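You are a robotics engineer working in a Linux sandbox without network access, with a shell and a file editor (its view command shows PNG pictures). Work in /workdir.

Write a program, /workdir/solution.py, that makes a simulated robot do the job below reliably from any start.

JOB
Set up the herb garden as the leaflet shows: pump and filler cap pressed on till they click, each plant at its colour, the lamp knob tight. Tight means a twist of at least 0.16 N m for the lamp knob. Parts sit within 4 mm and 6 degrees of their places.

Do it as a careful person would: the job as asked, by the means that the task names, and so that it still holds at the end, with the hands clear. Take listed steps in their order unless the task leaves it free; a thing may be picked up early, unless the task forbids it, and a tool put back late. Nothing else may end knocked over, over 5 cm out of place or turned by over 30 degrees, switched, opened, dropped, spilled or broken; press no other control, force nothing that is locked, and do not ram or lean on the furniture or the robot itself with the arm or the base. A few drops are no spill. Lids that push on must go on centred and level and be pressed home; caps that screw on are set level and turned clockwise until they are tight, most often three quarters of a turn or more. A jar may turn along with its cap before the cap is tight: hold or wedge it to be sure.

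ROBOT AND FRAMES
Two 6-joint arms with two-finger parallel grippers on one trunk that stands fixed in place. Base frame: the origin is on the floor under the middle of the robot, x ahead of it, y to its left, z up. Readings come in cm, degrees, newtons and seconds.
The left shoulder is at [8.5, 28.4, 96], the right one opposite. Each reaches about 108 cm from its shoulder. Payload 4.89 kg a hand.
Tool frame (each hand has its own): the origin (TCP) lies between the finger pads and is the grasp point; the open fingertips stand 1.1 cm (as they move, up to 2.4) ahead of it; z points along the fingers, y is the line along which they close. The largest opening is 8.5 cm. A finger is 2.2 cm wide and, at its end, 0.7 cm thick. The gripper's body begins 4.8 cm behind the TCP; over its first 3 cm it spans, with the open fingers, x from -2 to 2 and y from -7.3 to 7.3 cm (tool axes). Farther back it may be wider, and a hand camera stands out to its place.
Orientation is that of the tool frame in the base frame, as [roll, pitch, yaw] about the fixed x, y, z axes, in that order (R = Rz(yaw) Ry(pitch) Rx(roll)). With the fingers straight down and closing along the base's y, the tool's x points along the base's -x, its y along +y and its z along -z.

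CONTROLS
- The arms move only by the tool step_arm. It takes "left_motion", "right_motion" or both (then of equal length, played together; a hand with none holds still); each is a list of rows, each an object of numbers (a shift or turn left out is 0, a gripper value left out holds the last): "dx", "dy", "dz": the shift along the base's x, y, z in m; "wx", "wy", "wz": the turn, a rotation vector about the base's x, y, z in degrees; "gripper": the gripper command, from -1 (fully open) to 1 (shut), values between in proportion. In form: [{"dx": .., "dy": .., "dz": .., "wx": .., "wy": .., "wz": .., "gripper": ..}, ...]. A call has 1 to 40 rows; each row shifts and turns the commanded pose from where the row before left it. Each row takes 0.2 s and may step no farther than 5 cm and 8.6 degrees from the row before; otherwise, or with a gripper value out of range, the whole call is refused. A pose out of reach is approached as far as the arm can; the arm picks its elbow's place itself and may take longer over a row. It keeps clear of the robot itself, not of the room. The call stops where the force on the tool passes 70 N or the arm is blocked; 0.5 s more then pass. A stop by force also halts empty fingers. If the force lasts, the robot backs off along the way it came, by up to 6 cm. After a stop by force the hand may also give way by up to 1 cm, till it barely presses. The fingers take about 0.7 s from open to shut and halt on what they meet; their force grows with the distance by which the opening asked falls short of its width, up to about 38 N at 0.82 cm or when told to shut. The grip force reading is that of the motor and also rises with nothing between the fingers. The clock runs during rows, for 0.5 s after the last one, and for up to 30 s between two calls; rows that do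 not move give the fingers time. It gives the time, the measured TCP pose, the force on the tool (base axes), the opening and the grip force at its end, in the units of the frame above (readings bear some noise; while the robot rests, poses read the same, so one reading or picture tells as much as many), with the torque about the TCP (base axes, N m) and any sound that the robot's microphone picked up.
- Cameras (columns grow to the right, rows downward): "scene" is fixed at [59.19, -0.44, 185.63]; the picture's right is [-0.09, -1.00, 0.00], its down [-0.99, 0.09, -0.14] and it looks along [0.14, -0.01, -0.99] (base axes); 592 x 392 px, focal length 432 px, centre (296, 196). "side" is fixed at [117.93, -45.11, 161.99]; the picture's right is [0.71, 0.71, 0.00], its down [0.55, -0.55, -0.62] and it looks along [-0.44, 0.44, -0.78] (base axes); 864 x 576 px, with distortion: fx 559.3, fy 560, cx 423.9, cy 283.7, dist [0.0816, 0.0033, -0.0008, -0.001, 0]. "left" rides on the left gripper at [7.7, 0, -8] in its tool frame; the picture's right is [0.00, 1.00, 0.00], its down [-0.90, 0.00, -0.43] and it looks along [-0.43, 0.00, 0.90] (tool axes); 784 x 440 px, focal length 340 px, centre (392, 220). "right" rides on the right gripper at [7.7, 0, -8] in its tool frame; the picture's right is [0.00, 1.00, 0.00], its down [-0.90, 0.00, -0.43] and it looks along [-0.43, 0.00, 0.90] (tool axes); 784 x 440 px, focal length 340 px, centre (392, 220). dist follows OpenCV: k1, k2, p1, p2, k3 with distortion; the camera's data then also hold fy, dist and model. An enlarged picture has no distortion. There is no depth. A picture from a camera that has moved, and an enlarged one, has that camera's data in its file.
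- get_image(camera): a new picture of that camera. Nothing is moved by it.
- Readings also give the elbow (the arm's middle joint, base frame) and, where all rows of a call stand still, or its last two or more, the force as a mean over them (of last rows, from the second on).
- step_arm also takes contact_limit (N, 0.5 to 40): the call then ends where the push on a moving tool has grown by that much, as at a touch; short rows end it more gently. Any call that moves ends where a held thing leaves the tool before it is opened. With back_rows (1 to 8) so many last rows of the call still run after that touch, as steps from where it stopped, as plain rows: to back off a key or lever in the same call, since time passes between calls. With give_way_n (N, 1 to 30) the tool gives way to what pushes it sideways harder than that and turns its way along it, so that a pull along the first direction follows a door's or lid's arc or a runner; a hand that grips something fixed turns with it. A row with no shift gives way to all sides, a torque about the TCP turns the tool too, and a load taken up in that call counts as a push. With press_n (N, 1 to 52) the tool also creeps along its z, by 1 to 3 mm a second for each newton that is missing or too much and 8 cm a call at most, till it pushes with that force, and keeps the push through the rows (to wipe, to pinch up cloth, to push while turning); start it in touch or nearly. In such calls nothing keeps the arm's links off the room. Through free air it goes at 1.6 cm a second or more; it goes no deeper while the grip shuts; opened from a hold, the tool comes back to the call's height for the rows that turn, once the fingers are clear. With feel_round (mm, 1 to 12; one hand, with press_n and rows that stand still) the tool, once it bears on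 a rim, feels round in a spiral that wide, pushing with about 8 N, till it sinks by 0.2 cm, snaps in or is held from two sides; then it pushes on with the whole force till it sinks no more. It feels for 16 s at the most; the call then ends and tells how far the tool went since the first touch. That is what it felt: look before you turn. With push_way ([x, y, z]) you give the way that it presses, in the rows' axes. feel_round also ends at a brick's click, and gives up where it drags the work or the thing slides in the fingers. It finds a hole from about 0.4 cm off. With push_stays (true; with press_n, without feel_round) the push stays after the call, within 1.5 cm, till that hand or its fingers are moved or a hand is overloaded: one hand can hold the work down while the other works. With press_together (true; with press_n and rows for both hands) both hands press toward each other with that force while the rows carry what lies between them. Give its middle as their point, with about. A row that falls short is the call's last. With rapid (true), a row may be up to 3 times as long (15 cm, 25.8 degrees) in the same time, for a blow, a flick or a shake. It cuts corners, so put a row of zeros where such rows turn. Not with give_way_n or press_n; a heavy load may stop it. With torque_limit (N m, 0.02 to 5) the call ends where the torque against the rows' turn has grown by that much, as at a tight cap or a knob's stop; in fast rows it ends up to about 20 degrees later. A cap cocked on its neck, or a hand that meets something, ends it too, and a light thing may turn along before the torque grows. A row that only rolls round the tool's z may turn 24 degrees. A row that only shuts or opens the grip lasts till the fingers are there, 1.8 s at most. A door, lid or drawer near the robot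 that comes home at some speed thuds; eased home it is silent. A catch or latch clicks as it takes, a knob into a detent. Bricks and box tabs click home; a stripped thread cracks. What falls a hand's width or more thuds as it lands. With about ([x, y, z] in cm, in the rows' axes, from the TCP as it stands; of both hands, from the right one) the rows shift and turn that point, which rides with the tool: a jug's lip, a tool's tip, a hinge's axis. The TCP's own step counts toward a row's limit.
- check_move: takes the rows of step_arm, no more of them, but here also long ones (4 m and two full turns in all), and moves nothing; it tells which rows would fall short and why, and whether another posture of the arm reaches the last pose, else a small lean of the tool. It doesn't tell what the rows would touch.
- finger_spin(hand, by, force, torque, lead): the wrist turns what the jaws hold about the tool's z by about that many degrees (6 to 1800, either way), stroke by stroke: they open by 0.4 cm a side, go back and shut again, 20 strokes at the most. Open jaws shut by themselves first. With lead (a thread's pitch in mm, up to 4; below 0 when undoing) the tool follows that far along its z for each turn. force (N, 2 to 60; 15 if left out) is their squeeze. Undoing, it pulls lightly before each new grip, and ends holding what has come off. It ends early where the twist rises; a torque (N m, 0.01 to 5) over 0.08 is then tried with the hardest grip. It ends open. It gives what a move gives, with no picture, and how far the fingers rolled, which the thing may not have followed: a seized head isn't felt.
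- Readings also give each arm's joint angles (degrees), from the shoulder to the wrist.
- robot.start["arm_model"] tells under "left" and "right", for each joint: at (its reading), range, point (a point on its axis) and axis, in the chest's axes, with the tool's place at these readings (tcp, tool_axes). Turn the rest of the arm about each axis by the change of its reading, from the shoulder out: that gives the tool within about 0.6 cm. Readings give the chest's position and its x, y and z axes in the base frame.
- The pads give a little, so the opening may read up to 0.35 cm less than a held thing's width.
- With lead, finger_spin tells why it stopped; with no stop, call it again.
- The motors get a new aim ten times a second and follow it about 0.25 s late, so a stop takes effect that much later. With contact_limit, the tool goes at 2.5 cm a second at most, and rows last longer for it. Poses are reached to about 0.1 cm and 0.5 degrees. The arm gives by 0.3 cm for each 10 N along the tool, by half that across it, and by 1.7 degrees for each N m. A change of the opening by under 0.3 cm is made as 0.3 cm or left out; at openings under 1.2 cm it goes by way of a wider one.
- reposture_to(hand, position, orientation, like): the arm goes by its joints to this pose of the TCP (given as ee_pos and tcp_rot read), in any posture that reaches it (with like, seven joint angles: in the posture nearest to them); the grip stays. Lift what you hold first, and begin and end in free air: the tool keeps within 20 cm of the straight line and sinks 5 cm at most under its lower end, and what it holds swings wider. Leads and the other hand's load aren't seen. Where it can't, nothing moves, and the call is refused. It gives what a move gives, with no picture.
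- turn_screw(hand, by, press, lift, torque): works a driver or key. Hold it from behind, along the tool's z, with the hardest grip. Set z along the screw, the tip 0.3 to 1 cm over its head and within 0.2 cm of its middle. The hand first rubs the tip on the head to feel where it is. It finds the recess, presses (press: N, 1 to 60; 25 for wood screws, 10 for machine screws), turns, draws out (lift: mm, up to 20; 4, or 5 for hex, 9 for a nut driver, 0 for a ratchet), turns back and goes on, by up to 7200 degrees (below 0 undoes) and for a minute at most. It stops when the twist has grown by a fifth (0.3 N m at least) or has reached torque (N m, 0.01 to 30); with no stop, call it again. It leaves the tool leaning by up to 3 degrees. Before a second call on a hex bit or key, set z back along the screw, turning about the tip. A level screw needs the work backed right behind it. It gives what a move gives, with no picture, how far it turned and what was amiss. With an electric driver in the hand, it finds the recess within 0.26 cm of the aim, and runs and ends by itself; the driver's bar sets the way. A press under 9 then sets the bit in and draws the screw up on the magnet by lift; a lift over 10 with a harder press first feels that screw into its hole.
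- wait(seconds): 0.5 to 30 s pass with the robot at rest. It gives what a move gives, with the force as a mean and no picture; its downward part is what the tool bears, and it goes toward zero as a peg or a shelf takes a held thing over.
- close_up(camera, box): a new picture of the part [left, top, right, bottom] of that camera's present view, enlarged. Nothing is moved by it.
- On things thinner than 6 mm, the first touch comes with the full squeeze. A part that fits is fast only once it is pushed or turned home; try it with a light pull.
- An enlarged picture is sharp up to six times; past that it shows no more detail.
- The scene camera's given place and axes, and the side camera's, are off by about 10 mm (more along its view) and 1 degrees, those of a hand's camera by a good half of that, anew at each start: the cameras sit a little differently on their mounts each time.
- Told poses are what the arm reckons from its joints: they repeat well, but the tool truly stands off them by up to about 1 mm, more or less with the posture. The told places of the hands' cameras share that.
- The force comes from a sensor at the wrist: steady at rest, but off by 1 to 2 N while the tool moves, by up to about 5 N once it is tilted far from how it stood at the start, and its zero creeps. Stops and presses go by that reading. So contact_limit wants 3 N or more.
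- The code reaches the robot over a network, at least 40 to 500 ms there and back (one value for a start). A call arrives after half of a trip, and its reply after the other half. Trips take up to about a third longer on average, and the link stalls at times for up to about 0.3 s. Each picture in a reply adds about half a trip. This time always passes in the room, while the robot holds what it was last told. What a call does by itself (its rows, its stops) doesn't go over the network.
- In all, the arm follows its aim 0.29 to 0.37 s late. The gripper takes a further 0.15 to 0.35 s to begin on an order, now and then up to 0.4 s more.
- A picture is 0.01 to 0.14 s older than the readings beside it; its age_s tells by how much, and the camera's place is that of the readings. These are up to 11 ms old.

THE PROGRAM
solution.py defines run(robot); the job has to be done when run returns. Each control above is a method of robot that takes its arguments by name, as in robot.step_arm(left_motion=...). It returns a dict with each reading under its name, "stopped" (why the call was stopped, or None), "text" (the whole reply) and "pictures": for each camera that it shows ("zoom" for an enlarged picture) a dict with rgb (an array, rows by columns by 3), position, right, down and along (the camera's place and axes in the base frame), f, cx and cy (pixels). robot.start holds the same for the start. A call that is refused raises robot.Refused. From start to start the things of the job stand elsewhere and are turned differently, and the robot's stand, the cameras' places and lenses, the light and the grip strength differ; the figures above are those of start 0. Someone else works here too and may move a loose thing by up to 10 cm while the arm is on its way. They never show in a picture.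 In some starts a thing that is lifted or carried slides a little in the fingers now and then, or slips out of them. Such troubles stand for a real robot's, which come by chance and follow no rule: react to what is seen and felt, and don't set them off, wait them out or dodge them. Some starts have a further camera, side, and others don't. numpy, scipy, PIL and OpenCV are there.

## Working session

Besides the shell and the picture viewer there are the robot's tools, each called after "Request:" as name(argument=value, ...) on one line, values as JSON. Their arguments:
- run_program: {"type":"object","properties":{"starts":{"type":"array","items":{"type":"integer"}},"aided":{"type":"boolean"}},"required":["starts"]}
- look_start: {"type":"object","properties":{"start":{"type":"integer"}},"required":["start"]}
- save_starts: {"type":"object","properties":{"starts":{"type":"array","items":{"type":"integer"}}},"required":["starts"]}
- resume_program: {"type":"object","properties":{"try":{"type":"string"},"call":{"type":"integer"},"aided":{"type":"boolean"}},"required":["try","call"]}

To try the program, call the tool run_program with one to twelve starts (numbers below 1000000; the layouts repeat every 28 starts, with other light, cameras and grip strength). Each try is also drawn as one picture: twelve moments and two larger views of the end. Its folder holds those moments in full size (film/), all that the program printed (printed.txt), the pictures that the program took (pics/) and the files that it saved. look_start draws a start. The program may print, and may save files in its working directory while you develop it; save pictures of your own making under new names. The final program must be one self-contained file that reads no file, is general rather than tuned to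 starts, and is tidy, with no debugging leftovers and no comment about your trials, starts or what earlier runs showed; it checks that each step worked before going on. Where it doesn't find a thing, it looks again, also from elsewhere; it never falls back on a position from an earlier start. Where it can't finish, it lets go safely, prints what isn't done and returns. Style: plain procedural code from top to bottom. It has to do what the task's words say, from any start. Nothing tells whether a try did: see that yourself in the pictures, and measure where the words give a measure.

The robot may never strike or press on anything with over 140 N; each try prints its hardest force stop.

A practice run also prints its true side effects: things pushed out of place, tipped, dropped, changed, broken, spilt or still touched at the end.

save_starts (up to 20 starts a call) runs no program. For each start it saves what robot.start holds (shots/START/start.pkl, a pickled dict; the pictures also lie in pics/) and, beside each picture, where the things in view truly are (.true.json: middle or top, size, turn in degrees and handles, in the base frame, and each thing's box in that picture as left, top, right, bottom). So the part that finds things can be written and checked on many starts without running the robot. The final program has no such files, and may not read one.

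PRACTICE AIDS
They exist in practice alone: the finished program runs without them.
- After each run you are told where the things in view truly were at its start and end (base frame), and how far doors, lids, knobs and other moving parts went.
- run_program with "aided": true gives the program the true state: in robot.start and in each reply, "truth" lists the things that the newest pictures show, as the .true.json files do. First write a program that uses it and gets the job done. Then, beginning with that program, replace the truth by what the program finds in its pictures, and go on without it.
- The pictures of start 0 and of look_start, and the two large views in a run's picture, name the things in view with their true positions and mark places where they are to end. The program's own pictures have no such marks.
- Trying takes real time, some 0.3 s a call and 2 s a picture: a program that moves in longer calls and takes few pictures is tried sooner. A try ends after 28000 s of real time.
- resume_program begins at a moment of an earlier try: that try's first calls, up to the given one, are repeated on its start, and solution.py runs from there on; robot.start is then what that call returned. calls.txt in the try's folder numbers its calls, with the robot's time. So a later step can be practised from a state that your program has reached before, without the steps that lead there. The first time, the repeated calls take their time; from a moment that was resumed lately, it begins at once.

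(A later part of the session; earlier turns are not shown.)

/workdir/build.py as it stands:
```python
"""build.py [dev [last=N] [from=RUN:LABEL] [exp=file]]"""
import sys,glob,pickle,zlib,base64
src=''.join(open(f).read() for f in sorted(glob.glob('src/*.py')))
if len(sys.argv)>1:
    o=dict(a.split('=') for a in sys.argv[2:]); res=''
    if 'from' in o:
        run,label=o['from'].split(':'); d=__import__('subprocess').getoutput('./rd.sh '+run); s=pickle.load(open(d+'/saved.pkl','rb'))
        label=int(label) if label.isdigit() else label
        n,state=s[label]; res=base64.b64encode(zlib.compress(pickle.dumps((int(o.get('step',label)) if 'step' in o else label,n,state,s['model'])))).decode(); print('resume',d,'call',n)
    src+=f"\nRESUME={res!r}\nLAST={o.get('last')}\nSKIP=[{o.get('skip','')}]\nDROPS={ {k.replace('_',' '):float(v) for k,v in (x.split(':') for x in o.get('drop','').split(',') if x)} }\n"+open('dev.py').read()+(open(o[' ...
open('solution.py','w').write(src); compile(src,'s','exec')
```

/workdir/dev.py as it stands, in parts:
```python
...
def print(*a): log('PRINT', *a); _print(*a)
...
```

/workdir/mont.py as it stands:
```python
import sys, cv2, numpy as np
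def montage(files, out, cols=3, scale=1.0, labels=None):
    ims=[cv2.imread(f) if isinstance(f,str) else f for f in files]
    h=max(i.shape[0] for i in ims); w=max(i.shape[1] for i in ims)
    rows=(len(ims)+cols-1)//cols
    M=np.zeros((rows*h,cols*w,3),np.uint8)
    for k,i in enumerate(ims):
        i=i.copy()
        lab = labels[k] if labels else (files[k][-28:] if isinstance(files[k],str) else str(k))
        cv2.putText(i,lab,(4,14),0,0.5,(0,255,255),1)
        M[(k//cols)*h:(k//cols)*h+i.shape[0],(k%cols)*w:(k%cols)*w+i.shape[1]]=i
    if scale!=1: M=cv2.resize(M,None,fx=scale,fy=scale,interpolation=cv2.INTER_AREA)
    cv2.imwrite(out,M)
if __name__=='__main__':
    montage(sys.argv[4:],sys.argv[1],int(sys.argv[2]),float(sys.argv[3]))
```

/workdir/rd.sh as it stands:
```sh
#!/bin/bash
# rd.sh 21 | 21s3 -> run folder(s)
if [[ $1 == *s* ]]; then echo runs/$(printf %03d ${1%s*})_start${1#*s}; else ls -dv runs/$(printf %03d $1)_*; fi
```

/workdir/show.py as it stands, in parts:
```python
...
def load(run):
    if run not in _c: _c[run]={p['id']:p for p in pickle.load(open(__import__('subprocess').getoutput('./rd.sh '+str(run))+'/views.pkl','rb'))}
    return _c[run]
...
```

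Request:
resume_program(try="034_start36", call=299, aided=true)

```text
start 36: the program ran to its end; ended at 817 s after 22 calls; force stops 0; side effects: none; picture: runs/042_start36/film.png
truly, at the start (base frame, cm): garden tank middle [91.3, 5.0, 78.1], turned -85.0 degrees; planting deck middle [68.1, 3.9, 75.1], turned -90.0 degrees; grow basket middle [66.5, 42.7, 76.9], turned -91.0 degrees; purple basil seedling middle [92.9, 40.1, 78.8], turned -106.0 degrees; grow basket middle [66.4, 36.5, 76.9], turned -91.0 degrees; purple basil seedling middle [83.5, 30.0, 78.8], turned -56.0 degrees; grow basket middle [66.2, 30.3, 76.9], turned -91.0 degrees; rosemary seedling middle [89.4, 28.2, 79.9], turned -6.0 degrees; grow basket middle [72.7, 42.6, 76.9], turned -91.0 degrees; rosemary seedling middle [85.2, 35.9, 79.9], turned 44.0 degrees; grow basket middle [72.6, 36.4, 76.9], turned -91.0 degrees; seed plug middle [87.0, 41.9, 77.2], turned 94.0 degrees; grow basket middle [72.4, 30.2, 76.9], turned -91.0 degrees; seed plug middle [91.2, 34.2, 77.2], turned 144.0 degrees; clear dome middle [91.1, -18.3, 75.8], turned -109.0 degrees; clear dome middle [95.8, -27.5, 75.8], turned -103.0 degrees
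truly, at the end (base frame, cm): garden tank middle [74.0, 0.1, 78.1], turned -90.0 degrees; planting deck middle [72.3, 0.1, 82.5], turned -90.0 degrees; grow basket middle [68.6, 5.9, 80.5], turned -90.0 degrees; purple basil seedling middle [75.8, 5.9, 82.8], turned 179.0 degrees; grow basket middle [68.8, -5.8, 80.5], turned -135.0 degrees; purple basil seedling middle [68.7, -5.8, 82.8], turned -50.0 degrees; grow basket middle [72.4, -11.4, 80.5], turned -44.0 degrees; rosemary seedling middle [75.8, -5.7, 83.9], turned -20.0 degrees; grow basket middle [72.2, 11.6, 80.5], turned 180.0 degrees; rosemary seedling middle [68.5, 5.9, 83.9], turned 31.0 degrees; grow basket middle [75.9, 5.9, 80.5], turned -135.0 degrees; seed plug middle [72.4, -11.3, 81.2], turned 96.0 degrees; grow basket middle [75.8, -5.7, 80.5], turned -150.0 degrees; seed plug middle [72.3, 11.6, 81.2], turned 145.0 degrees; clear dome middle [72.2, 11.6, 83.8], turned -109.0 degrees; clear dome middle [72.4, -11.4, 83.8], turned -103.0 degrees
The herb garden is set up.
```

```bash
cd /workdir && grep -v "TRUTH\|   fit " runs/042_start36/log.txt | cut -c1-190; python3 show.py 42s36 $(python3 -c "
import pickle;print(*[p['id'] for p in pickle.load(open('runs/042_start36/views.pkl','rb'))])") cols=3 scale=.6
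```

```text
[299 235] ===== 8 call 299 t 760.4
[300 236]   . 17 r 94.50 -37.26 101.54 y7.7 l10.0 F -1.2 -1.4 0.3 M 0.21 -0.17 0.03 w 5.4  
[302 237]   . 1 r 94.50 -37.25 101.54 y7.7 l10.0 F -1.1 -1.2 0.2 M 0.19 -0.15 0.02 w 4.4  
[303 238]   . 15 r 70.94 0.07 98.78 y0.2 l0.3 F -0.5 -1.1 0.0 M 0.18 -0.09 0.02 w 4.4  
[305 239]   . 1 r 70.94 0.07 98.78 y0.2 l0.3 F -0.6 -1.0 0.0 M 0.15 -0.09 0.01 w 3.81  
[306 240]   . 18 r 98.27 -31.02 96.11 y-64.6 l40.0 F -1.6 -0.3 0.1 M 0.00 -0.15 0.14 w 3.81  
[308 241]   . 3 r 98.97 -32.66 93.88 y-64.1 l40.0 F -1.7 0.0 0.4 M 0.01 -0.13 0.14 w 3.81  
[309 242]   . 19 r 100.38 -35.56 90.00 y-64.1 l40.0 F -2.2 0.3 -0.1 M -0.07 -0.20 0.19 w 3.81 {'contact_limit': 7} 
[310 243]   . 1 r 100.37 -35.55 90.03 y-64.1 l40.1 F -2.2 0.2 0.7 M -0.10 -0.19 0.18 w 1.4  
[310 243]   HOLD post 100.37 -35.55 89.99 y-64 l40 slack 1.7 w 1.4
[311 243]   . 6 r 100.34 -35.56 94.26 y-64.1 l40.0 F -1.8 0.1 -1.7 M -0.09 -0.20 0.12 w 1.4  
[312 246]   . 25 r 80.94 -0.78 101.33 y90.2 l39.9 F -1.7 -3.1 -2.3 M 0.52 -0.23 -0.12 w 1.4  
[313 249]   grip 9.45 0.01 12.42 part (80.99 -0.07 85.70 y-179.8 t0.3)
[314 250]   . 4 r 81.04 -0.68 98.56 y90.2 l40.3 F -1.5 -1.9 -1.5 M 0.32 -0.19 -0.11 w 1.4  
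[315 251]   . 40 r 81.02 -0.64 97.92 y90.2 l40.3 F -1.3 -2.1 0.1 M 0.31 -0.18 -0.08 w 1.4 {'contact_limit': 4} stopped in row 10 (right hand): the force on the tool changed by as much as was
[315 251]   lower: high by 3.99
[316 259]   . 10 r 81.30 -0.83 93.83 y90.3 l40.2 F -1.7 -1.6 1.0 M 0.28 -0.20 -0.12 w 1.4 {'press_n': 9, 'feel_round': 4} the right tool went since the first touch: [0.26, -0.17, -4.08] / st
[317 260]   . 1 r 81.27 -0.83 94.02 y90.3 l40.1 F -1.2 -1.4 -0.9 M 0.21 -0.18 -0.11 w 1.4  
[318 261]   . 1 r 81.27 -0.83 94.03 y90.3 l40.1 F -1.3 -1.5 -0.5 M 0.25 -0.17 -0.11 w 3.81  
[319 262]   . 9 r 81.42 -6.03 100.12 y90.3 l40.1 F -1.3 -1.7 -1.0 M 0.32 -0.15 -0.10 w 3.81  
[320 262] INSTALLED post 0.04 -0.06 0.00 1.00
[320 262] ===== post call 320 t 811.5
[320 262] PRINT The herb garden is set up.
[321 263]   . 19 r 42.98 -31.51 104.06 y0.2 l0.1 F -0.3 -0.5 0.4 M 0.09 -0.04 -0.02 w 3.81  
[321 263] ===== end call 321 t 816.6
```

View /workdir/v/a.png

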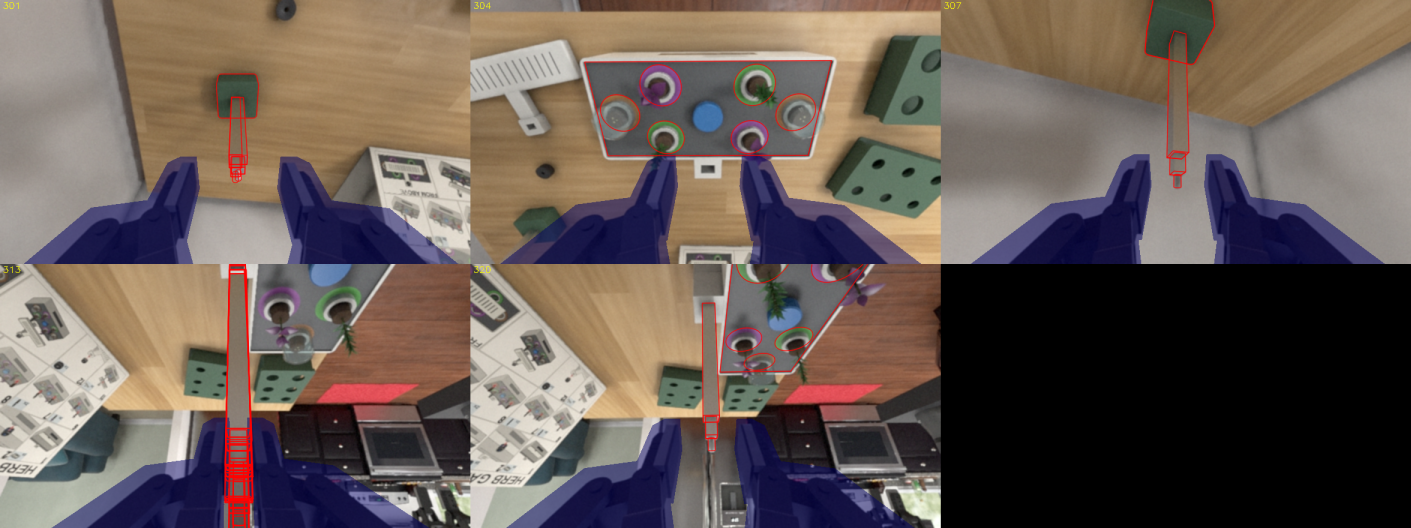

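```bash
cd /workdir && python3 build.py && cp solution.py final_v4.py && python3 build.py dev
```

```text
(no output)
```

Request:
run_program(starts=[107,110,96,86,104], aided=true)

```text
start 107: the program ran to its end; ended at 1167 s after 366 calls; force stops 0; side effects: none; picture: runs/043_start107/film.png
truly, at the start (base frame, cm): garden tank middle [89.0, 3.1, 78.1], turned -92.0 degrees; planting deck middle [70.4, 3.4, 75.1], turned -92.0 degrees; grow basket middle [68.8, 39.2, 76.9], turned -88.0 degrees; purple basil seedling middle [91.7, 38.8, 78.8], turned -98.0 degrees; grow basket middle [69.1, 33.0, 76.9], turned -88.0 degrees; purple basil seedling middle [83.8, 27.4, 78.8], turned -48.0 degrees; grow basket middle [69.3, 26.8, 76.9], turned -88.0 degrees; rosemary seedling middle [90.0, 26.5, 79.9], turned 2.0 degrees; grow basket middle [75.0, 39.4, 76.9], turned -88.0 degrees; rosemary seedling middle [84.7, 33.5, 79.9], turned 52.0 degrees; grow basket middle [75.2, 33.2, 76.9], turned -88.0 degrees; seed plug middle [85.5, 39.6, 77.2], turned 102.0 degrees; grow basket middle [75.5, 27.0, 76.9], turned -88.0 degrees; seed plug middle [90.8, 32.6, 77.2], turned 152.0 degrees; clear dome middle [97.1, -18.1, 75.8], turned -87.0 degrees; clear dome middle [97.6, -26.4, 75.8], turned -98.0 degrees
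truly, at the end (base frame, cm): garden tank middle [73.5, 1.5, 78.1], turned -90.0 degrees; planting deck middle [71.8, 1.5, 82.5], turned -90.0 degrees; grow basket middle [68.2, 7.2, 80.5], turned -91.0 degrees; purple basil seedling middle [75.3, 7.3, 82.8], turned 0.0 degrees; grow basket middle [68.2, -4.3, 80.5], turned -44.0 degrees; purple basil seedling middle [68.1, -4.3, 82.8], turned -49.0 degrees; grow basket middle [71.7, -10.0, 80.5], turned -135.0 degrees; rosemary seedling middle [75.3, -4.3, 83.9], turned 10.0 degrees; grow basket middle [71.8, 13.0, 80.5], turned 180.0 degrees; rosemary seedling middle [68.1, 7.3, 83.9], turned 60.0 degrees; grow basket middle [75.4, 7.3, 80.5], turned -45.0 degrees; seed plug middle [71.6, -10.1, 81.2], turned 95.0 degrees; grow basket middle [75.3, -4.3, 80.5], turned -31.0 degrees; seed plug middle [71.9, 13.0, 81.2], turned 145.0 degrees; clear dome middle [71.6, -10.0, 83.8], turned -88.0 degrees; clear dome middle [71.8, 13.1, 83.8], turned -100.0 degrees
The herb garden is set up.

start 110: the program ran to its end; ended at 1137 s after 364 calls; force stops 0; side effects: none; picture: runs/043_start110/film.png
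truly, at the start (base frame, cm): garden tank middle [90.7, 5.1, 78.1], turned -83.0 degrees; planting deck middle [71.9, 1.0, 75.1], turned -90.0 degrees; grow basket middle [65.3, 37.0, 76.9], turned -86.0 degrees; purple basil seedling middle [92.7, 40.8, 78.8], turned -88.0 degrees; grow basket middle [65.7, 30.8, 76.9], turned -86.0 degrees; purple basil seedling middle [87.0, 28.1, 78.8], turned -38.0 degrees; grow basket middle [66.1, 24.6, 76.9], turned -86.0 degrees; rosemary seedling middle [93.2, 28.4, 79.9], turned 12.0 degrees; grow basket middle [71.5, 37.4, 76.9], turned -86.0 degrees; rosemary seedling middle [86.8, 34.3, 79.9], turned 62.0 degrees; grow basket middle [71.9, 31.2, 76.9], turned -86.0 degrees; seed plug middle [86.5, 40.5, 77.2], turned 112.0 degrees; grow basket middle [72.3, 25.0, 76.9], turned -86.0 degrees; seed plug middle [93.0, 34.6, 77.2], turned 162.0 degrees; clear dome middle [101.2, -16.3, 75.8], turned -76.0 degrees; clear dome middle [95.9, -25.3, 75.8], turned -116.0 degrees
truly, at the end (base frame, cm): garden tank middle [74.7, -1.0, 78.1], turned -90.0 degrees; planting deck middle [73.0, -1.0, 82.5], turned -90.0 degrees; grow basket middle [69.4, 4.7, 80.5], turned -90.0 degrees; purple basil seedling middle [76.5, 4.8, 82.8], turned -6.0 degrees; grow basket middle [69.5, -6.8, 80.5], turned -49.0 degrees; purple basil seedling middle [69.5, -6.9, 82.8], turned -48.0 degrees; grow basket middle [73.1, -12.6, 80.5], turned -125.0 degrees; rosemary seedling middle [76.5, -6.8, 83.9], turned 10.0 degrees; grow basket middle [73.0, 10.5, 80.5], turned 14.0 degrees; rosemary seedling middle [69.4, 4.7, 83.9], turned 60.0 degrees; grow basket middle [76.5, 4.8, 80.5], turned -44.0 degrees; seed plug middle [73.1, -12.6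, 81.2], turned 110.0 degrees; grow basket middle [76.6, -6.9, 80.5], turned -36.0 degrees; seed plug middle [73.1, 10.5, 81.2], turned 161.0 degrees; clear dome middle [73.0, -12.6, 83.8], turned -90.0 degrees; clear dome middle [73.1, 10.5, 83.8], turned -116.0 degrees
The herb garden is set up.

start 96: the program ran to its end; ended at 1126 s after 393 calls; force stops 0; side effects: none; picture: runs/043_start96/film.png
truly, at the start (base frame, cm): garden tank middle [91.9, 3.5, 78.1], turned -94.0 degrees; planting deck middle [70.5, 6.7, 75.1], turned -93.0 degrees; grow basket middle [70.5, 45.2, 76.9], turned -81.0 degrees; purple basil seedling middle [93.9, 44.0, 78.8], turned -77.0 degrees; grow basket middle [71.5, 39.1, 76.9], turned -81.0 degrees; purple basil seedling middle [90.7, 30.5, 78.8], turned -27.0 degrees; grow basket middle [72.5, 32.9, 76.9], turned -81.0 degrees; rosemary seedling middle [96.7, 31.9, 79.9], turned 23.0 degrees; grow basket middle [76.6, 46.2, 76.9], turned -81.0 degrees; rosemary seedling middle [89.3, 36.5, 79.9], turned 73.0 degrees; grow basket middle [77.6, 40.0, 76.9], turned -81.0 degrees; seed plug middle [87.9, 42.6, 77.2], turned 123.0 degrees; grow basket middle [78.6, 33.9, 76.9], turned -81.0 degrees; seed plug middle [95.3, 37.9, 77.2], turned 173.0 degrees; clear dome middle [97.2, -18.8, 75.8], turned -72.0 degrees; clear dome middle [92.2, -26.2, 75.8], turned -90.0 degrees
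truly, at the end (base frame, cm): garden tank middle [72.4, 3.0, 78.1], turned -91.0 degrees; planting deck middle [70.7, 3.0, 82.5], turned -91.0 degrees; grow basket middle [67.2, 8.9, 80.5], turned -75.0 degrees; purple basil seedling middle [74.5, 8.7, 82.8], turned -2.0 degrees; grow basket middle [67.2, -2.8, 80.5], turned -47.0 degrees; purple basil seedling middle [67.2, -2.8, 82.8], turned -44.0 degrees; grow basket middle [70.6, -8.5, 80.5], turned -125.0 degrees; rosemary seedling middle [74.2, -2.8, 83.9], turned 24.0 degrees; grow basket middle [70.9, 14.4, 80.5], turned -159.0 degrees; rosemary seedling middle [67.3, 8.8, 83.9], turned 90.0 degrees; grow basket middle [74.5, 8.7, 80.5], turned -45.0 degrees; seed plug middle [70.6, -8.6, 81.2], turned 124.0 degrees; grow basket middle [74.3, -2.8, 80.5], turned -41.0 degrees; seed plug middle [71.0, 14.4, 81.2], turned 180.0 degrees; clear dome middle [70.7, -8.5, 83.8], turned -74.0 degrees; clear dome middle [70.9, 14.4, 83.8], turned -45.0 degrees
pump: there is no room or reach to set the pump in its place
pump: there is no room or reach to set the pump in its place
The herb garden is set up.

start 86: the program ran to its end; ended at 1077 s after 365 calls; force stops 0; side effects: none; picture: runs/043_start86/film.png
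truly, at the start (base frame, cm): garden tank middle [91.6, 5.2, 78.1], turned -92.0 degrees; planting deck middle [68.8, 3.2, 75.1], turned -88.0 degrees; grow basket middle [70.3, 45.0, 76.9], turned -88.0 degrees; purple basil seedling middle [93.0, 42.9, 78.8], turned -83.0 degrees; grow basket middle [70.5, 38.8, 76.9], turned -88.0 degrees; purple basil seedling middle [88.2, 29.9, 78.8], turned -33.0 degrees; grow basket middle [70.8, 32.6, 76.9], turned -88.0 degrees; rosemary seedling middle [94.4, 30.6, 79.9], turned 17.0 degrees; grow basket middle [76.4, 45.2, 76.9], turned -88.0 degrees; rosemary seedling middle [87.5, 36.1, 79.9], turned 67.0 degrees; grow basket middle [76.7, 39.1, 76.9], turned -88.0 degrees; seed plug middle [86.8, 42.2, 77.2], turned 117.0 degrees; grow basket middle [77.0, 32.9, 76.9], turned -88.0 degrees; seed plug middle [93.7, 36.8, 77.2], turned 167.0 degrees; clear dome middle [93.7, -18.9, 75.8], turned -106.0 degrees; clear dome middle [91.8, -29.5, 75.8], turned -91.0 degrees
truly, at the end (base frame, cm): garden tank middle [72.9, 2.4, 78.1], turned -90.0 degrees; planting deck middle [71.2, 2.5, 82.5], turned -90.0 degrees; grow basket middle [67.6, 8.2, 80.5], turned -90.0 degrees; purple basil seedling middle [74.9, 8.3, 82.8], turned -2.0 degrees; grow basket middle [67.6, -3.3, 80.5], turned -44.0 degrees; purple basil seedling middle [67.7, -3.4, 82.8], turned -47.0 degrees; grow basket middle [71.3, -9.0, 80.5], turned -135.0 degrees; rosemary seedling middle [74.8, -3.4, 83.9], turned 11.0 degrees; grow basket middle [71.1, 14.1, 80.5], turned -176.0 degrees; rosemary seedling middle [67.5, 8.2, 83.9], turned 60.0 degrees; grow basket middle [74.8, 8.3, 80.5], turned -45.0 degrees; seed plug middle [71.2, -9.0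, 81.2], turned 109.0 degrees; grow basket middle [74.8, -3.4, 80.5], turned -31.0 degrees; seed plug middle [71.2, 14.1, 81.2], turned 176.0 degrees; clear dome middle [71.2, 14.2, 83.8], turned -106.0 degrees; clear dome middle [71.3, -8.9, 83.8], turned -91.0 degrees
The herb garden is set up.

start 104: the program ran to its end; ended at 1294 s after 399 calls; force stops 0; side effects: none; picture: runs/043_start104/film.png
truly, at the start (base frame, cm): garden tank middle [88.5, 4.5, 78.1], turned -92.0 degrees; planting deck middle [70.2, 4.8, 75.1], turned -94.0 degrees; grow basket middle [67.8, 43.7, 76.9], turned -75.0 degrees; purple basil seedling middle [98.3, 42.0, 78.8], turned -112.0 degrees; grow basket middle [69.4, 37.7, 76.9], turned -75.0 degrees; purple basil seedling middle [87.9, 32.8, 78.8], turned -62.0 degrees; grow basket middle [71.0, 31.7, 76.9], turned -75.0 degrees; rosemary seedling middle [93.7, 30.5, 79.9], turned -12.0 degrees; grow basket middle [73.8, 45.3, 76.9], turned -75.0 degrees; rosemary seedling middle [90.2, 38.6, 79.9], turned 38.0 degrees; grow basket middle [75.4, 39.3, 76.9], turned -75.0 degrees; seed plug middle [92.5, 44.3, 77.2], turned 88.0 degrees; grow basket middle [77.0, 33.3, 76.9], turned -75.0 degrees; seed plug middle [96.0, 36.3, 77.2], turned 138.0 degrees; clear dome middle [87.5, -15.7, 75.8], turned -67.0 degrees; clear dome middle [96.5, -19.7, 75.8], turned -73.0 degrees
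truly, at the end (base frame, cm): garden tank middle [75.4, -2.2, 78.1], turned -90.0 degrees; planting deck middle [73.6, -2.2, 82.5], turned -90.0 degrees; grow basket middle [70.0, 3.5, 80.5], turned -74.0 degrees; purple basil seedling middle [77.2, 3.5, 82.8], turned 175.0 degrees; grow basket middle [70.1, -8.1, 80.5], turned -43.0 degrees; purple basil seedling middle [70.0, -8.1, 82.8], turned -47.0 degrees; grow basket middle [73.6, -13.7, 80.5], turned -135.0 degrees; rosemary seedling middle [77.1, -8.1, 83.9], turned -20.0 degrees; grow basket middle [73.6, 9.3, 80.5], turned -102.0 degrees; rosemary seedling middle [69.9, 3.5, 83.9], turned 30.0 degrees; grow basket middle [77.3, 3.6, 80.5], turned -46.0 degrees; seed plug middle [73.5, -13.8, 81.2], turned 95.0 degrees; grow basket middle [77.2, -8.0, 80.5], turned -31.0 degrees; seed plug middle [73.7, 9.3, 81.2], turned 145.0 degrees; clear dome middle [73.6, -13.8, 83.8], turned -68.0 degrees; clear dome middle [73.7, 9.2, 83.8], turned -75.0 degrees
basket 6: it slipped out of the fingers
The herb garden is set up.
```

```bash
cd /workdir && grep -c "leant\|blocked" runs/043*/log.txt; ./sm.sh 043 2>/dev/null | cut -c1-220 | tail -40; grep -n "===== 1 " -A75 runs/043_start96/log.txt | grep -v "TRUTH [gprs]\|TRUTH cl" | cut -c1-170
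```

```text
runs/043_start104/log.txt:0
runs/043_start107/log.txt:0
runs/043_start110/log.txt:0
runs/043_start86/log.txt:0
runs/043_start96/log.txt:0
== runs/035_start14
== runs/035_start15
== runs/035_start16
== runs/035_start17
== runs/035_start18
== runs/035_start19
== runs/035_start20
87:[42 102] ===== 1 call 42 t 104.2
88-[43 105]   . 1 r 80.02 4.49 100.26 y0.0 l10.0 F 0.4 0.3 -0.1 M -0.04 0.03 -0.02 w 5.04  
89-[44 106]   . 11 r 83.23 -19.01 85.55 y44.6 l14.7 F 0.6 0.7 0.0 M -0.11 0.09 0.01 w 5.04  
91-[45 106]     fit cap  (85.37 -25.69 74.00 y0.0 t0.0) q0.97 d -0.06 -0.01 0.00
92-[45 106]     fit pump  (84.88 -17.27 74.00 y0.0 t0.0) q0.87 d -0.06 -0.02 0.00
93-[45 107]     fit dome  (92.18 -26.28 74.00 y0.0 t0.0) q0.79 d -0.05 0.01 0.00
94-[45 107]     fit dome s0.98 (92.17 -26.28 74.00 y0.0 t0.0) q0.69 d 0.08 0.01 0.00
95-[45 107]     fit pump  (84.88 -17.27 74.00 y0.0 t0.0) q0.85 d 0.00 0.00 0.00
96-[46 108]   . 3 r 83.78 -18.38 82.67 y45.0 l15.1 F 0.6 1.1 0.1 M -0.14 0.08 0.00 w 5.04  
97-[47 109]   . 19 r 84.57 -17.56 77.95 y45.0 l15.1 F 0.6 0.9 0.3 M -0.11 0.09 -0.01 w 5.0 {'contact_limit': 7} 
98-[48 110]   . 1 r 84.58 -17.56 77.97 y45.0 l15.1 F 0.5 0.7 0.1 M -0.10 0.07 -0.01 w 3.56  
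99-[48 110]   HOLD pump 84.58 -17.56 77.94 y45 l15 slack 15.8 w 3.56
100-[49 110]   . 2 r 84.58 -17.56 79.17 y45.0 l15.2 F 0.8 0.9 -0.6 M -0.13 0.11 -0.01 w 3.56  
101-[50 112]   . 14 r 89.74 3.47 88.19 y11.3 l14.9 F 0.8 0.9 -0.5 M -0.09 0.13 -0.03 w 3.56  
102-[51 113]     fit pump  (90.18 3.45 84.22 y11.3 t0.2) q0.91 d 0.04 -0.11 0.00
103-[51 113]   grip 0.60 -0.12 3.92 part (90.18 3.45 84.22 y11.3 t0.2)
104-[51 113]     fit tank  (90.60 3.24 74.00 y-1.8 t0.0) q0.09 d 0.41 -0.29 0.00
105-[51 113]     SEARCH tank reach 3.5 s0.29 (92.32 9.03 74.00 y1.0 t0.0)
106-[51 114]     fit tank  (93.04 9.93 74.00 y-4.0 t0.0) q0.68 d 0.72 0.90 0.00
107-[51 114]     fit tank  (90.60 3.24 74.00 y-1.8 t0.0) q0.09 d 0.41 -0.29 0.00
108-[51 120]     SEARCH tank reach 13 s0.52 (92.57 9.91 74.00 y-4.0 t0.0)
109-[51 120]     fit tank  (93.04 9.93 74.00 y-4.0 t0.0) q0.68 d 0.47 0.03 0.00
110-[51 120] MOVED tank 90.2 3.5 -> 93.0 9.9
111-[51 120] PRINT pump: there is no room or reach to set the pump in its place
112-[52 123]   . 3 r 89.73 3.46 91.23 y11.3 l14.9 F 1.0 0.6 -0.6 M -0.07 0.14 -0.02 w 3.56  
113-[53 124]     fit pump  (90.18 3.44 87.26 y11.3 t0.2) q0.91 d 0.05 -0.10 0.00
114-[53 124]   grip 0.60 -0.11 3.92 part (90.18 3.44 87.26 y11.3 t0.2)
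115-[53 124] PRINT pump: there is no room or reach to set the pump in its place
116-[54 124]   . 3 r 89.75 3.47 94.18 y11.3 l14.8 F 1.0 0.9 -1.1 M -0.12 0.14 -0.02 w 3.56  
117-[55 125]     fit pump  (90.25 3.45 90.21 y11.3 t0.3) q0.91 d 0.11 -0.10 0.00
118-[55 125]   grip 0.54 -0.11 3.94 part (90.25 3.45 90.21 y11.3 t0.3)
119-[56 126]   . 12 r 84.37 -17.18 80.45 y-0.2 l14.9 F 0.9 0.9 -0.5 M -0.11 0.13 -0.03 w 3.56  
120-[57 127]     fit pump  (84.84 -17.29 76.48 y-0.2 t0.4) q0.91 d 0.06 -0.13 0.00
121-[57 127]   grip 0.56 -0.13 3.93 part (84.84 -17.29 76.48 y-0.2 t0.4)
122-[58 127]   . 3 r 84.47 -17.08 79.16 y0.3 l15.2 F 0.8 0.7 0.0 M -0.09 0.15 -0.02 w 3.56  
123-[59 129]   . 17 r 84.38 -17.17 77.98 y-0.2 l15.2 F 0.9 0.8 0.3 M -0.09 0.11 -0.03 w 3.56 {'contact_limit': 4} stopped in row 15 (right hand): the force on the tool ch
124-[59 129]   lower: high by 0.01
125-[60 129]   . 1 r 84.38 -17.17 77.98 y-0.2 l15.2 F 0.9 0.5 0.2 M -0.04 0.14 -0.01 w 5.04  
126-[61 130]   . 9 r 82.21 -17.15 85.73 y-0.2 l15.2 F 0.5 0.7 0.1 M -0.07 0.08 -0.03 w 5.04  
127-[62 132]   . 6 r 80.99 -17.33 85.10 y0.3 l24.9 F 1.6 1.4 0.0 M -0.16 0.21 -0.06 w 5.04  
128-[63 133]     fit block  (92.70 -34.78 74.00 y22.6 t0.0) q1.00 d 0.01 -0.03 0.00
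129-[63 133]     fit cap  (85.31 -25.67 74.00 y0.0 t0.0) q1.00 d -0.06 0.02 0.00
130-[63 133]     fit knob  (85.21 -33.59 74.00 y0.0 t0.0) q1.00 d 0.12 -0.18 0.00
131-[63 133]     fit dome  (97.03 -18.87 74.00 y0.0 t0.0) q0.90 d -0.08 -0.06 0.00
132-[63 133]     fit pump  (84.83 -17.31 74.00 y0.0 t0.0) q0.86 d -0.05 -0.04 0.00
133-[63 133]     fit pump  (84.83 -17.31 74.00 y0.0 t0.0) q0.86 d -0.00 0.00 0.00
134-[64 134]   . 3 r 82.18 -17.27 82.44 y-0.2 l25.2 F 1.6 1.1 0.2 M -0.13 0.22 -0.07 w 5.04  
135-[65 136]   . 19 r 84.19 -17.26 77.86 y-0.2 l25.2 F 1.4 1.4 0.0 M -0.18 0.20 -0.08 w 5.04 {'contact_limit': 7} 
136-[66 136]   . 1 r 84.19 -17.26 77.88 y-0.2 l25.2 F 1.5 1.1 0.2 M -0.15 0.24 -0.07 w 3.56  
137-[66 136]   HOLD pump 84.19 -17.26 77.85 y-0 l25 slack 19.6 w 3.56
138-[67 137]   . 2 r 84.18 -17.28 79.01 y-0.2 l25.2 F 1.5 1.4 -0.8 M -0.16 0.20 -0.09 w 3.56  
139-[68 139]   . 16 r 91.50 9.46 88.25 y11.0 l24.9 F 1.8 1.7 -0.3 M -0.21 0.25 -0.06 w 3.56  
140-[69 140]     fit pump  (92.10 9.45 84.37 y11.0 t0.4) q0.93 d -0.01 -0.11 0.00
141-[69 140]   grip 1.09 -0.11 3.75 part (92.10 9.45 84.37 y11.0 t0.4)
142-[69 140]     fit tank  (93.05 9.89 74.00 y-4.2 t0.0) q0.69 d 0.01 -0.04 0.00
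143-[69 140]     fit tank s0.35 (93.05 9.89 74.00 y-4.2 t0.0) q0.69 d 0.01 -0.04 0.00
144-[70 142]   . 8 r 92.47 9.91 80.67 y11.1 l25.1 F 1.3 1.7 -0.4 M -0.21 0.18 -0.06 w 3.56  
145-[71 143]   . 23 r 92.38 9.86 78.82 y10.6 l25.3 F 1.4 1.7 1.2 M -0.20 0.21 -0.08 w 3.56 {'contact_limit': 6} stopped in row 21 (right hand): the force on the tool chan
146-[71 143]   lower: high by 0.14
147-[72 145]   . 10 r 92.36 9.89 78.65 y10.3 l26.3 F -10.2 -6.6 30.3 M -0.29 0.21 -0.15 w 3.56 {'press_n': 32} heard: snap
148-[73 145]   . 3 r 92.36 9.88 78.65 y10.3 l26.3 F -5.6 -3.9 18.9 M -0.32 0.18 -0.07 w 3.53  
149-[74 146]   . 1 r 92.36 9.88 78.65 y10.3 l26.3 F 1.8 1.7 0.7 M -0.20 0.28 -0.08 w 4.93  
150-[75 146]   . 9 r 88.84 9.19 84.57 y10.8 l25.3 F 1.7 1.9 0.3 M -0.24 0.25 -0.08 w 4.93  
151-[76 147]     fit tank  (93.13 9.93 74.00 y-4.0 t0.0) q0.58 d 0.08 0.03 0.00
152-[76 147]     fit tank s0.30 (93.13 9.93 74.00 y-4.0 t0.0) q0.58 d 0.08 0.03 0.00
153-[76 147]     fit pump  (93.11 9.90 74.80 y-4.0 t0.0) q0.55 d -0.03 -0.03 0.00
154-[76 148]     fit pump s0.56 (93.11 9.90 74.80 y-4.0 t0.0) q0.55 d -0.03 -0.03 0.00
155-[76 148] INSTALLED pump 0.06 0.01 0.00 1.00
156-[76 148] ===== pump call 76 t 183.2
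157-[76 148] ===== 2 call 76 t 183.2
158-[77 148]   . 1 l 42.92 31.47 104.16 y-0.1 l0.1 F -0.5 0.1 0.2 M -0.02 -0.07 0.02 w 4.54  
159-[78 149]   . 18 r 42.93 -31.46 104.00 y-0.2 l0.2 F -0.2 -0.3 0.1 M 0.05 -0.03 -0.01 w 4.93  
160-[79 150]   . 16 l 88.91 9.88 98.42 y0.0 l9.9 F -0.1 0.3 0.2 M -0.04 -0.01 0.02 w 4.54  
161-[80 151]     fit tank  (93.12 10.00 74.00 y-4.2 t0.0) q0.93 d -0.01 0.07 0.00
162-[81 152]   . 10 l 69.03 6.23 85.41 y11.8 l8.0 F -0.1 0.0 0.7 M 0.00 0.01 0.04 w 4.54  
```

```bash
cd /workdir && python3 build.py && cmp solution.py final_v4.py && echo same
```

```text
same
```

Request:
run_program(starts=[56,57,58,59,60,61,62])

```text
start 56: the program ran to its end; ended at 1071 s after 368 calls; force stops 0; side effects: none; picture: runs/044_start56/film.png
truly, at the start (base frame, cm): garden tank middle [89.2, 4.0, 78.1], turned -85.0 degrees; planting deck middle [69.6, 4.8, 75.1], turned -88.0 degrees; grow basket middle [71.7, 41.4, 76.9], turned -116.0 degrees; purple basil seedling middle [95.5, 42.8, 78.8], turned -73.0 degrees; grow basket middle [69.0, 35.8, 76.9], turned -116.0 degrees; purple basil seedling middle [93.1, 29.1, 78.8], turned -23.0 degrees; grow basket middle [66.3, 30.2, 76.9], turned -116.0 degrees; rosemary seedling middle [99.1, 30.9, 79.9], turned 27.0 degrees; grow basket middle [77.3, 38.7, 76.9], turned -116.0 degrees; rosemary seedling middle [91.3, 35.1, 79.9], turned 77.0 degrees; grow basket middle [74.6, 33.1, 76.9], turned -116.0 degrees; seed plug middle [89.6, 41.0, 77.2], turned 127.0 degrees; grow basket middle [71.9, 27.5, 76.9], turned -116.0 degrees; seed plug middle [97.3, 36.8, 77.2], turned 177.0 degrees; clear dome middle [90.4, -17.7, 75.8], turned -64.0 degrees; clear dome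 middle [98.4, -26.5, 75.8], turned -104.0 degrees
truly, at the end (base frame, cm): garden tank middle [74.0, 0.0, 78.1], turned -90.0 degrees; planting deck middle [72.3, 0.0, 82.5], turned -90.0 degrees; grow basket middle [68.7, 5.8, 80.5], turned -120.0 degrees; purple basil seedling middle [75.9, 5.8, 82.8], turned -5.0 degrees; grow basket middle [68.8, -5.9, 80.5], turned -134.0 degrees; purple basil seedling middle [68.8, -5.9, 82.8], turned -27.0 degrees; grow basket middle [72.3, -11.6, 80.5], turned -45.0 degrees; rosemary seedling middle [75.9, -5.9, 83.9], turned 41.0 degrees; grow basket middle [72.3, 11.4, 80.5], turned -30.0 degrees; rosemary seedling middle [68.6, 5.8, 83.9], turned 90.0 degrees; grow basket middle [76.0, 5.7, 80.5], turned -135.0 degrees; seed plug middle [72.4, -11.6, 81.2], turned 125.0 degrees; grow basket middle [76.0, -5.9, 80.5], turned -149.0 degrees; seed plug middle [72.4, 11.5, 81.2], turned 175.0 degrees; clear dome middle [72.3, 11.4, 83.8], turned -65.0 degrees; clear dome middle [72.3, -11.5, 83.8], turned -105.0 degrees
The herb garden is set up.

start 57: the program ran to its end; ended at 1120 s after 391 calls; force stops 0; side effects: none; picture: runs/044_start57/film.png
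truly, at the start (base frame, cm): garden tank middle [90.7, 2.9, 78.1], turned -79.0 degrees; planting deck middle [68.5, 8.5, 75.1], turned -90.0 degrees; grow basket middle [73.8, 45.3, 76.9], turned -105.0 degrees; purple basil seedling middle [95.9, 38.6, 78.8], turned -93.0 degrees; grow basket middle [72.1, 39.3, 76.9], turned -105.0 degrees; purple basil seedling middle [89.0, 26.6, 78.8], turned -43.0 degrees; grow basket middle [70.5, 33.4, 76.9], turned -105.0 degrees; rosemary seedling middle [95.2, 26.2, 79.9], turned 7.0 degrees; grow basket middle [79.7, 43.7, 76.9], turned -105.0 degrees; rosemary seedling middle [89.3, 32.7, 79.9], turned 57.0 degrees; grow basket middle [78.1, 37.7, 76.9], turned -105.0 degrees; seed plug middle [89.7, 38.9, 77.2], turned 107.0 degrees; grow basket middle [76.5, 31.7, 76.9], turned -105.0 degrees; seed plug middle [95.5, 32.4, 77.2], turned 157.0 degrees; clear dome middle [93.9, -18.1, 75.8], turned -93.0 degrees; clear dome middle [91.0, -25.9, 75.8], turned -119.0 degrees
truly, at the end (base frame, cm): garden tank middle [74.4, -1.2, 78.1], turned -89.0 degrees; planting deck middle [72.8, -1.2, 82.5], turned -89.0 degrees; grow basket middle [69.1, 4.5, 80.5], turned -106.0 degrees; purple basil seedling middle [76.3, 4.5, 82.8], turned -11.0 degrees; grow basket middle [69.3, -7.1, 80.5], turned -131.0 degrees; purple basil seedling middle [69.4, -7.2, 82.8], turned -47.0 degrees; grow basket middle [72.9, -12.8, 80.5], turned -45.0 degrees; rosemary seedling middle [76.3, -7.0, 83.9], turned 11.0 degrees; grow basket middle [72.7, 10.2, 80.5], turned 165.0 degrees; rosemary seedling middle [69.1, 4.6, 83.9], turned -29.0 degrees; grow basket middle [76.4, 4.5, 80.5], turned -135.0 degrees; seed plug middle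 [72.8, -12.8, 81.2], turned 110.0 degrees; grow basket middle [76.4, -7.0, 80.5], turned -149.0 degrees; seed plug middle [72.6, 10.2, 81.2], turned 146.0 degrees; clear dome middle [72.9, -12.8, 83.8], turned -93.0 degrees; clear dome middle [72.7, 10.1, 83.8], turned -118.0 degrees
deck: the fingers did not close on the deck
rosemary 2: it slipped out of the fingers
The herb garden is set up.

start 58: the program ran to its end; ended at 1206 s after 371 calls; force stops 0; side effects: none; picture: runs/044_start58/film.png
truly, at the start (base frame, cm): garden tank middle [91.6, 5.2, 78.1], turned -92.0 degrees; planting deck middle [68.8, 3.2, 75.1], turned -88.0 degrees; grow basket middle [70.3, 45.0, 76.9], turned -88.0 degrees; purple basil seedling middle [93.0, 42.9, 78.8], turned -83.0 degrees; grow basket middle [70.5, 38.8, 76.9], turned -88.0 degrees; purple basil seedling middle [88.2, 29.9, 78.8], turned -33.0 degrees; grow basket middle [70.8, 32.6, 76.9], turned -88.0 degrees; rosemary seedling middle [94.4, 30.6, 79.9], turned 17.0 degrees; grow basket middle [76.4, 45.2, 76.9], turned -88.0 degrees; rosemary seedling middle [87.5, 36.1, 79.9], turned 67.0 degrees; grow basket middle [76.7, 39.1, 76.9], turned -88.0 degrees; seed plug middle [86.8, 42.2, 77.2], turned 117.0 degrees; grow basket middle [77.0, 32.9, 76.9], turned -88.0 degrees; seed plug middle [93.7, 36.8, 77.2], turned 167.0 degrees; clear dome middle [93.7, -18.9, 75.8], turned -106.0 degrees; clear dome middle [91.8, -29.5, 75.8], turned -91.0 degrees
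truly, at the end (base frame, cm): garden tank middle [72.6, 2.5, 78.1], turned -92.0 degrees; planting deck middle [70.9, 2.5, 82.5], turned -92.0 degrees; grow basket middle [67.5, 8.4, 80.5], turned -92.0 degrees; purple basil seedling middle [74.7, 8.2, 82.8], turned 3.0 degrees; grow basket middle [67.3, -3.2, 80.5], turned -48.0 degrees; purple basil seedling middle [67.2, -3.2, 82.8], turned -31.0 degrees; grow basket middle [70.6, -9.0, 80.5], turned -137.0 degrees; rosemary seedling middle [74.3, -3.5, 83.9], turned -21.0 degrees; grow basket middle [71.3, 14.0, 80.5], turned -2.0 degrees; rosemary seedling middle [67.6, 8.4, 83.9], turned 58.0 degrees; grow basket middle [74.8, 8.2, 80.5], turned -47.0 degrees; seed plug middle [70.6, -9.0, 81.2], turned 108.0 degrees; grow basket middle [74.4, -3.5, 80.5], turned -32.0 degrees; seed plug middle [71.4, 14.0, 81.2], turned 159.0 degrees; clear dome middle [70.6, -8.9, 83.8], turned -108.0 degrees; clear dome middle [71.4, 14.0, 83.8], turned -93.0 degrees
basil 2: it slipped out of the fingers
The herb garden is set up.

start 59: the program ran to its end; ended at 1153 s after 370 calls; force stops 0; side effects: none; picture: runs/044_start59/film.png
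truly, at the start (base frame, cm): garden tank middle [89.4, 5.1, 78.1], turned -90.0 degrees; planting deck middle [72.2, 1.0, 75.1], turned -91.0 degrees; grow basket middle [67.7, 37.4, 76.9], turned -64.0 degrees; purple basil seedling middle [95.8, 43.8, 78.8], turned -81.0 degrees; grow basket middle [70.3, 31.8, 76.9], turned -64.0 degrees; purple basil seedling middle [91.5, 30.6, 78.8], turned -31.0 degrees; grow basket middle [73.0, 26.2, 76.9], turned -64.0 degrees; rosemary seedling middle [97.6, 31.6, 79.9], turned 19.0 degrees; grow basket middle [73.2, 40.0, 76.9], turned -64.0 degrees; rosemary seedling middle [90.6, 36.8, 79.9], turned 69.0 degrees; grow basket middle [75.9, 34.5, 76.9], turned -64.0 degrees; seed plug middle [89.6, 42.9, 77.2], turned 119.0 degrees; grow basket middle [78.6, 28.9, 76.9], turned -64.0 degrees; seed plug middle [96.7, 37.7, 77.2], turned 169.0 degrees; clear dome middle [95.7, -17.4, 75.8], turned -81.0 degrees; clear dome middle [94.6, -29.8, 75.8], turned -108.0 degrees
truly, at the end (base frame, cm): garden tank middle [74.8, -1.4, 78.1], turned -91.0 degrees; planting deck middle [73.1, -1.4, 82.5], turned -91.0 degrees; grow basket middle [69.6, 4.4, 80.5], turned -61.0 degrees; purple basil seedling middle [76.6, 4.3, 82.8], turned -3.0 degrees; grow basket middle [69.5, -7.1, 80.5], turned -47.0 degrees; purple basil seedling middle [69.5, -7.1, 82.8], turned -27.0 degrees; grow basket middle [73.0, -12.9, 80.5], turned -136.0 degrees; rosemary seedling middle [76.5, -7.2, 83.9], turned 10.0 degrees; grow basket middle [73.2, 10.1, 80.5], turned 29.0 degrees; rosemary seedling middle [69.6, 4.4, 83.9], turned 59.0 degrees; grow basket middle [76.7, 4.3, 80.5], turned -45.0 degrees; seed plug middle [72.9, -13.0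, 81.2], turned 125.0 degrees; grow basket middle [76.6, -7.3, 80.5], turned -31.0 degrees; seed plug middle [73.2, 10.1, 81.2], turned 174.0 degrees; clear dome middle [73.0, -12.9, 83.8], turned -80.0 degrees; clear dome middle [73.3, 10.1, 83.8], turned -108.0 degrees
The herb garden is set up.

start 60: the program ran to its end; ended at 1077 s after 375 calls; force stops 0; side effects: none; picture: runs/044_start60/film.png
truly, at the start (base frame, cm): garden tank middle [93.0, 3.8, 78.1], turned -85.0 degrees; planting deck middle [73.1, 1.3, 75.1], turned -96.0 degrees; grow basket middle [65.7, 36.4, 76.9], turned -85.0 degrees; purple basil seedling middle [89.9, 41.3, 78.8], turned -83.0 degrees; grow basket middle [66.2, 30.2, 76.9], turned -85.0 degrees; purple basil seedling middle [85.3, 28.3, 78.8], turned -33.0 degrees; grow basket middle [66.7, 24.0, 76.9], turned -85.0 degrees; rosemary seedling middle [91.5, 29.0, 79.9], turned 17.0 degrees; grow basket middle [71.8, 36.9, 76.9], turned -85.0 degrees; rosemary seedling middle [84.5, 34.4, 79.9], turned 67.0 degrees; grow basket middle [72.4, 30.7, 76.9], turned -85.0 degrees; seed plug middle [83.8, 40.6, 77.2], turned 117.0 degrees; grow basket middle [72.9, 24.5, 76.9], turned -85.0 degrees; seed plug middle [90.7, 35.2, 77.2], turned 167.0 degrees; clear dome middle [94.2, -16.0, 75.8], turned -80.0 degrees; clear dome middle [93.0, -25.4, 75.8], turned -115.0 degrees
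truly, at the end (base frame, cm): garden tank middle [74.0, -0.5, 78.1], turned -90.0 degrees; planting deck middle [72.3, -0.6, 82.5], turned -90.0 degrees; grow basket middle [68.8, 5.2, 80.5], turned -91.0 degrees; purple basil seedling middle [76.0, 5.1, 82.8], turned -8.0 degrees; grow basket middle [68.8, -6.4, 80.5], turned -50.0 degrees; purple basil seedling middle [68.9, -6.4, 82.8], turned -46.0 degrees; grow basket middle [72.3, -12.0, 80.5], turned -135.0 degrees; rosemary seedling middle [75.9, -6.4, 83.9], turned 10.0 degrees; grow basket middle [72.4, 10.9, 80.5], turned -15.0 degrees; rosemary seedling middle [68.7, 5.1, 83.9], turned 60.0 degrees; grow basket middle [76.0, 5.2, 80.5], turned -46.0 degrees; seed plug middle [72.4, -12.1, 81.2], turned 109.0 degrees; grow basket middle [75.9, -6.4, 80.5], turned -31.0 degrees; seed plug middle [72.4, 10.9, 81.2], turned 160.0 degrees; clear dome middle [72.4, -12.0, 83.8], turned -79.0 degrees; clear dome middle [72.4, 11.0, 83.8], turned -114.0 degrees
deck: the fingers did not close on the deck
The herb garden is set up.

start 61: the program ran to its end; ended at 1244 s after 373 calls; force stops 0; side effects: none; picture: runs/044_start61/film.png
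truly, at the start (base frame, cm): garden tank middle [91.0, 4.0, 78.1], turned -91.0 degrees; planting deck middle [71.0, 3.1, 75.1], turned -85.0 degrees; grow basket middle [70.2, 36.8, 76.9], turned -94.0 degrees; purple basil seedling middle [92.4, 37.0, 78.8], turned -91.0 degrees; grow basket middle [69.7, 30.6, 76.9], turned -94.0 degrees; purple basil seedling middle [85.9, 24.8, 78.8], turned -41.0 degrees; grow basket middle [69.3, 24.4, 76.9], turned -94.0 degrees; rosemary seedling middle [92.1, 24.6, 79.9], turned 9.0 degrees; grow basket middle [76.4, 36.3, 76.9], turned -94.0 degrees; rosemary seedling middle [86.1, 31.0, 79.9], turned 59.0 degrees; grow basket middle [75.9, 30.2, 76.9], turned -94.0 degrees; seed plug middle [86.2, 37.2, 77.2], turned 109.0 degrees; grow basket middle [75.5, 24.0, 76.9], turned -94.0 degrees; seed plug middle [92.3, 30.8, 77.2], turned 159.0 degrees; clear dome middle [92.9, -17.9, 75.8], turned -105.0 degrees; clear dome middle [92.9, -26.0, 75.8], turned -100.0 degrees
truly, at the end (base frame, cm): garden tank middle [73.8, 0.1, 78.1], turned -90.0 degrees; planting deck middle [72.1, 0.1, 82.5], turned -90.0 degrees; grow basket middle [68.6, 5.9, 80.5], turned -90.0 degrees; purple basil seedling middle [75.7, 5.8, 82.8], turned 0.0 degrees; grow basket middle [68.6, -5.8, 80.5], turned -134.0 degrees; purple basil seedling middle [68.5, -5.8, 82.8], turned -50.0 degrees; grow basket middle [72.1, -11.5, 80.5], turned -46.0 degrees; rosemary seedling middle [75.7, -5.8, 83.9], turned 10.0 degrees; grow basket middle [72.2, 11.5, 80.5], turned 179.0 degrees; rosemary seedling middle [68.6, 5.9, 83.9], turned 60.0 degrees; grow basket middle [75.7, 5.9, 80.5], turned -135.0 degrees; seed plug middle [72.2, -11.5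, 81.2], turned 110.0 degrees; grow basket middle [75.8, -5.7, 80.5], turned -150.0 degrees; seed plug middle [72.2, 11.5, 81.2], turned 160.0 degrees; clear dome middle [72.2, -11.5, 83.8], turned -105.0 degrees; clear dome middle [72.1, 11.5, 83.8], turned -105.0 degrees
dome 2: the fingers did not close on the dome 2
The herb garden is set up.

start 62: the program ran to its end; ended at 1161 s after 391 calls; force stops 0; side effects: none; picture: runs/044_start62/film.png
truly, at the start (base frame, cm): garden tank middle [90.3, 2.0, 78.1], turned -91.0 degrees; planting deck middle [71.4, 5.5, 75.1], turned -95.0 degrees; grow basket middle [66.1, 40.5, 76.9], turned -83.0 degrees; purple basil seedling middle [93.9, 41.8, 78.8], turned -114.0 degrees; grow basket middle [66.9, 34.4, 76.9], turned -83.0 degrees; purple basil seedling middle [83.1, 33.1, 78.8], turned -64.0 degrees; grow basket middle [67.7, 28.2, 76.9], turned -83.0 degrees; rosemary seedling middle [88.8, 30.5, 79.9], turned -14.0 degrees; grow basket middle [72.3, 41.3, 76.9], turned -83.0 degrees; rosemary seedling middle [85.7, 38.7, 79.9], turned 36.0 degrees; grow basket middle [73.0, 35.1, 76.9], turned -83.0 degrees; seed plug middle [88.2, 44.3, 77.2], turned 86.0 degrees; grow basket middle [73.8, 29.0, 76.9], turned -83.0 degrees; seed plug middle [91.3, 36.1, 77.2], turned 136.0 degrees; clear dome middle [94.3, -17.8, 75.8], turned -75.0 degrees; clear dome middle [91.3, -30.2, 75.8], turned -66.0 degrees
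truly, at the end (base frame, cm): garden tank middle [74.4, -1.9, 78.1], turned -90.0 degrees; planting deck middle [72.7, -2.0, 82.5], turned -90.0 degrees; grow basket middle [69.1, 3.8, 80.5], turned -91.0 degrees; purple basil seedling middle [76.3, 3.9, 82.8], turned -179.0 degrees; grow basket middle [68.9, -7.8, 80.5], turned -137.0 degrees; purple basil seedling middle [68.8, -7.8, 82.8], turned -22.0 degrees; grow basket middle [72.6, -13.4, 80.5], turned -135.0 degrees; rosemary seedling middle [76.2, -7.7, 83.9], turned -20.0 degrees; grow basket middle [72.8, 9.6, 80.5], turned -1.0 degrees; rosemary seedling middle [69.0, 3.8, 83.9], turned 11.0 degrees; grow basket middle [76.4, 3.8, 80.5], turned -34.0 degrees; seed plug middle [72.6, -13.5, 81.2], turned 79.0 degrees; grow basket middle [76.2, -7.8, 80.5], turned -31.0 degrees; seed plug middle [72.9, 9.6, 81.2], turned 130.0 degrees; clear dome middle [72.6, -13.4, 83.8], turned -75.0 degrees; clear dome middle [72.8, 9.6, 83.8], turned -67.0 degrees
basket 3: it slipped out of the fingers
dome 2: the fingers did not close on the dome 2
The herb garden is set up.
```

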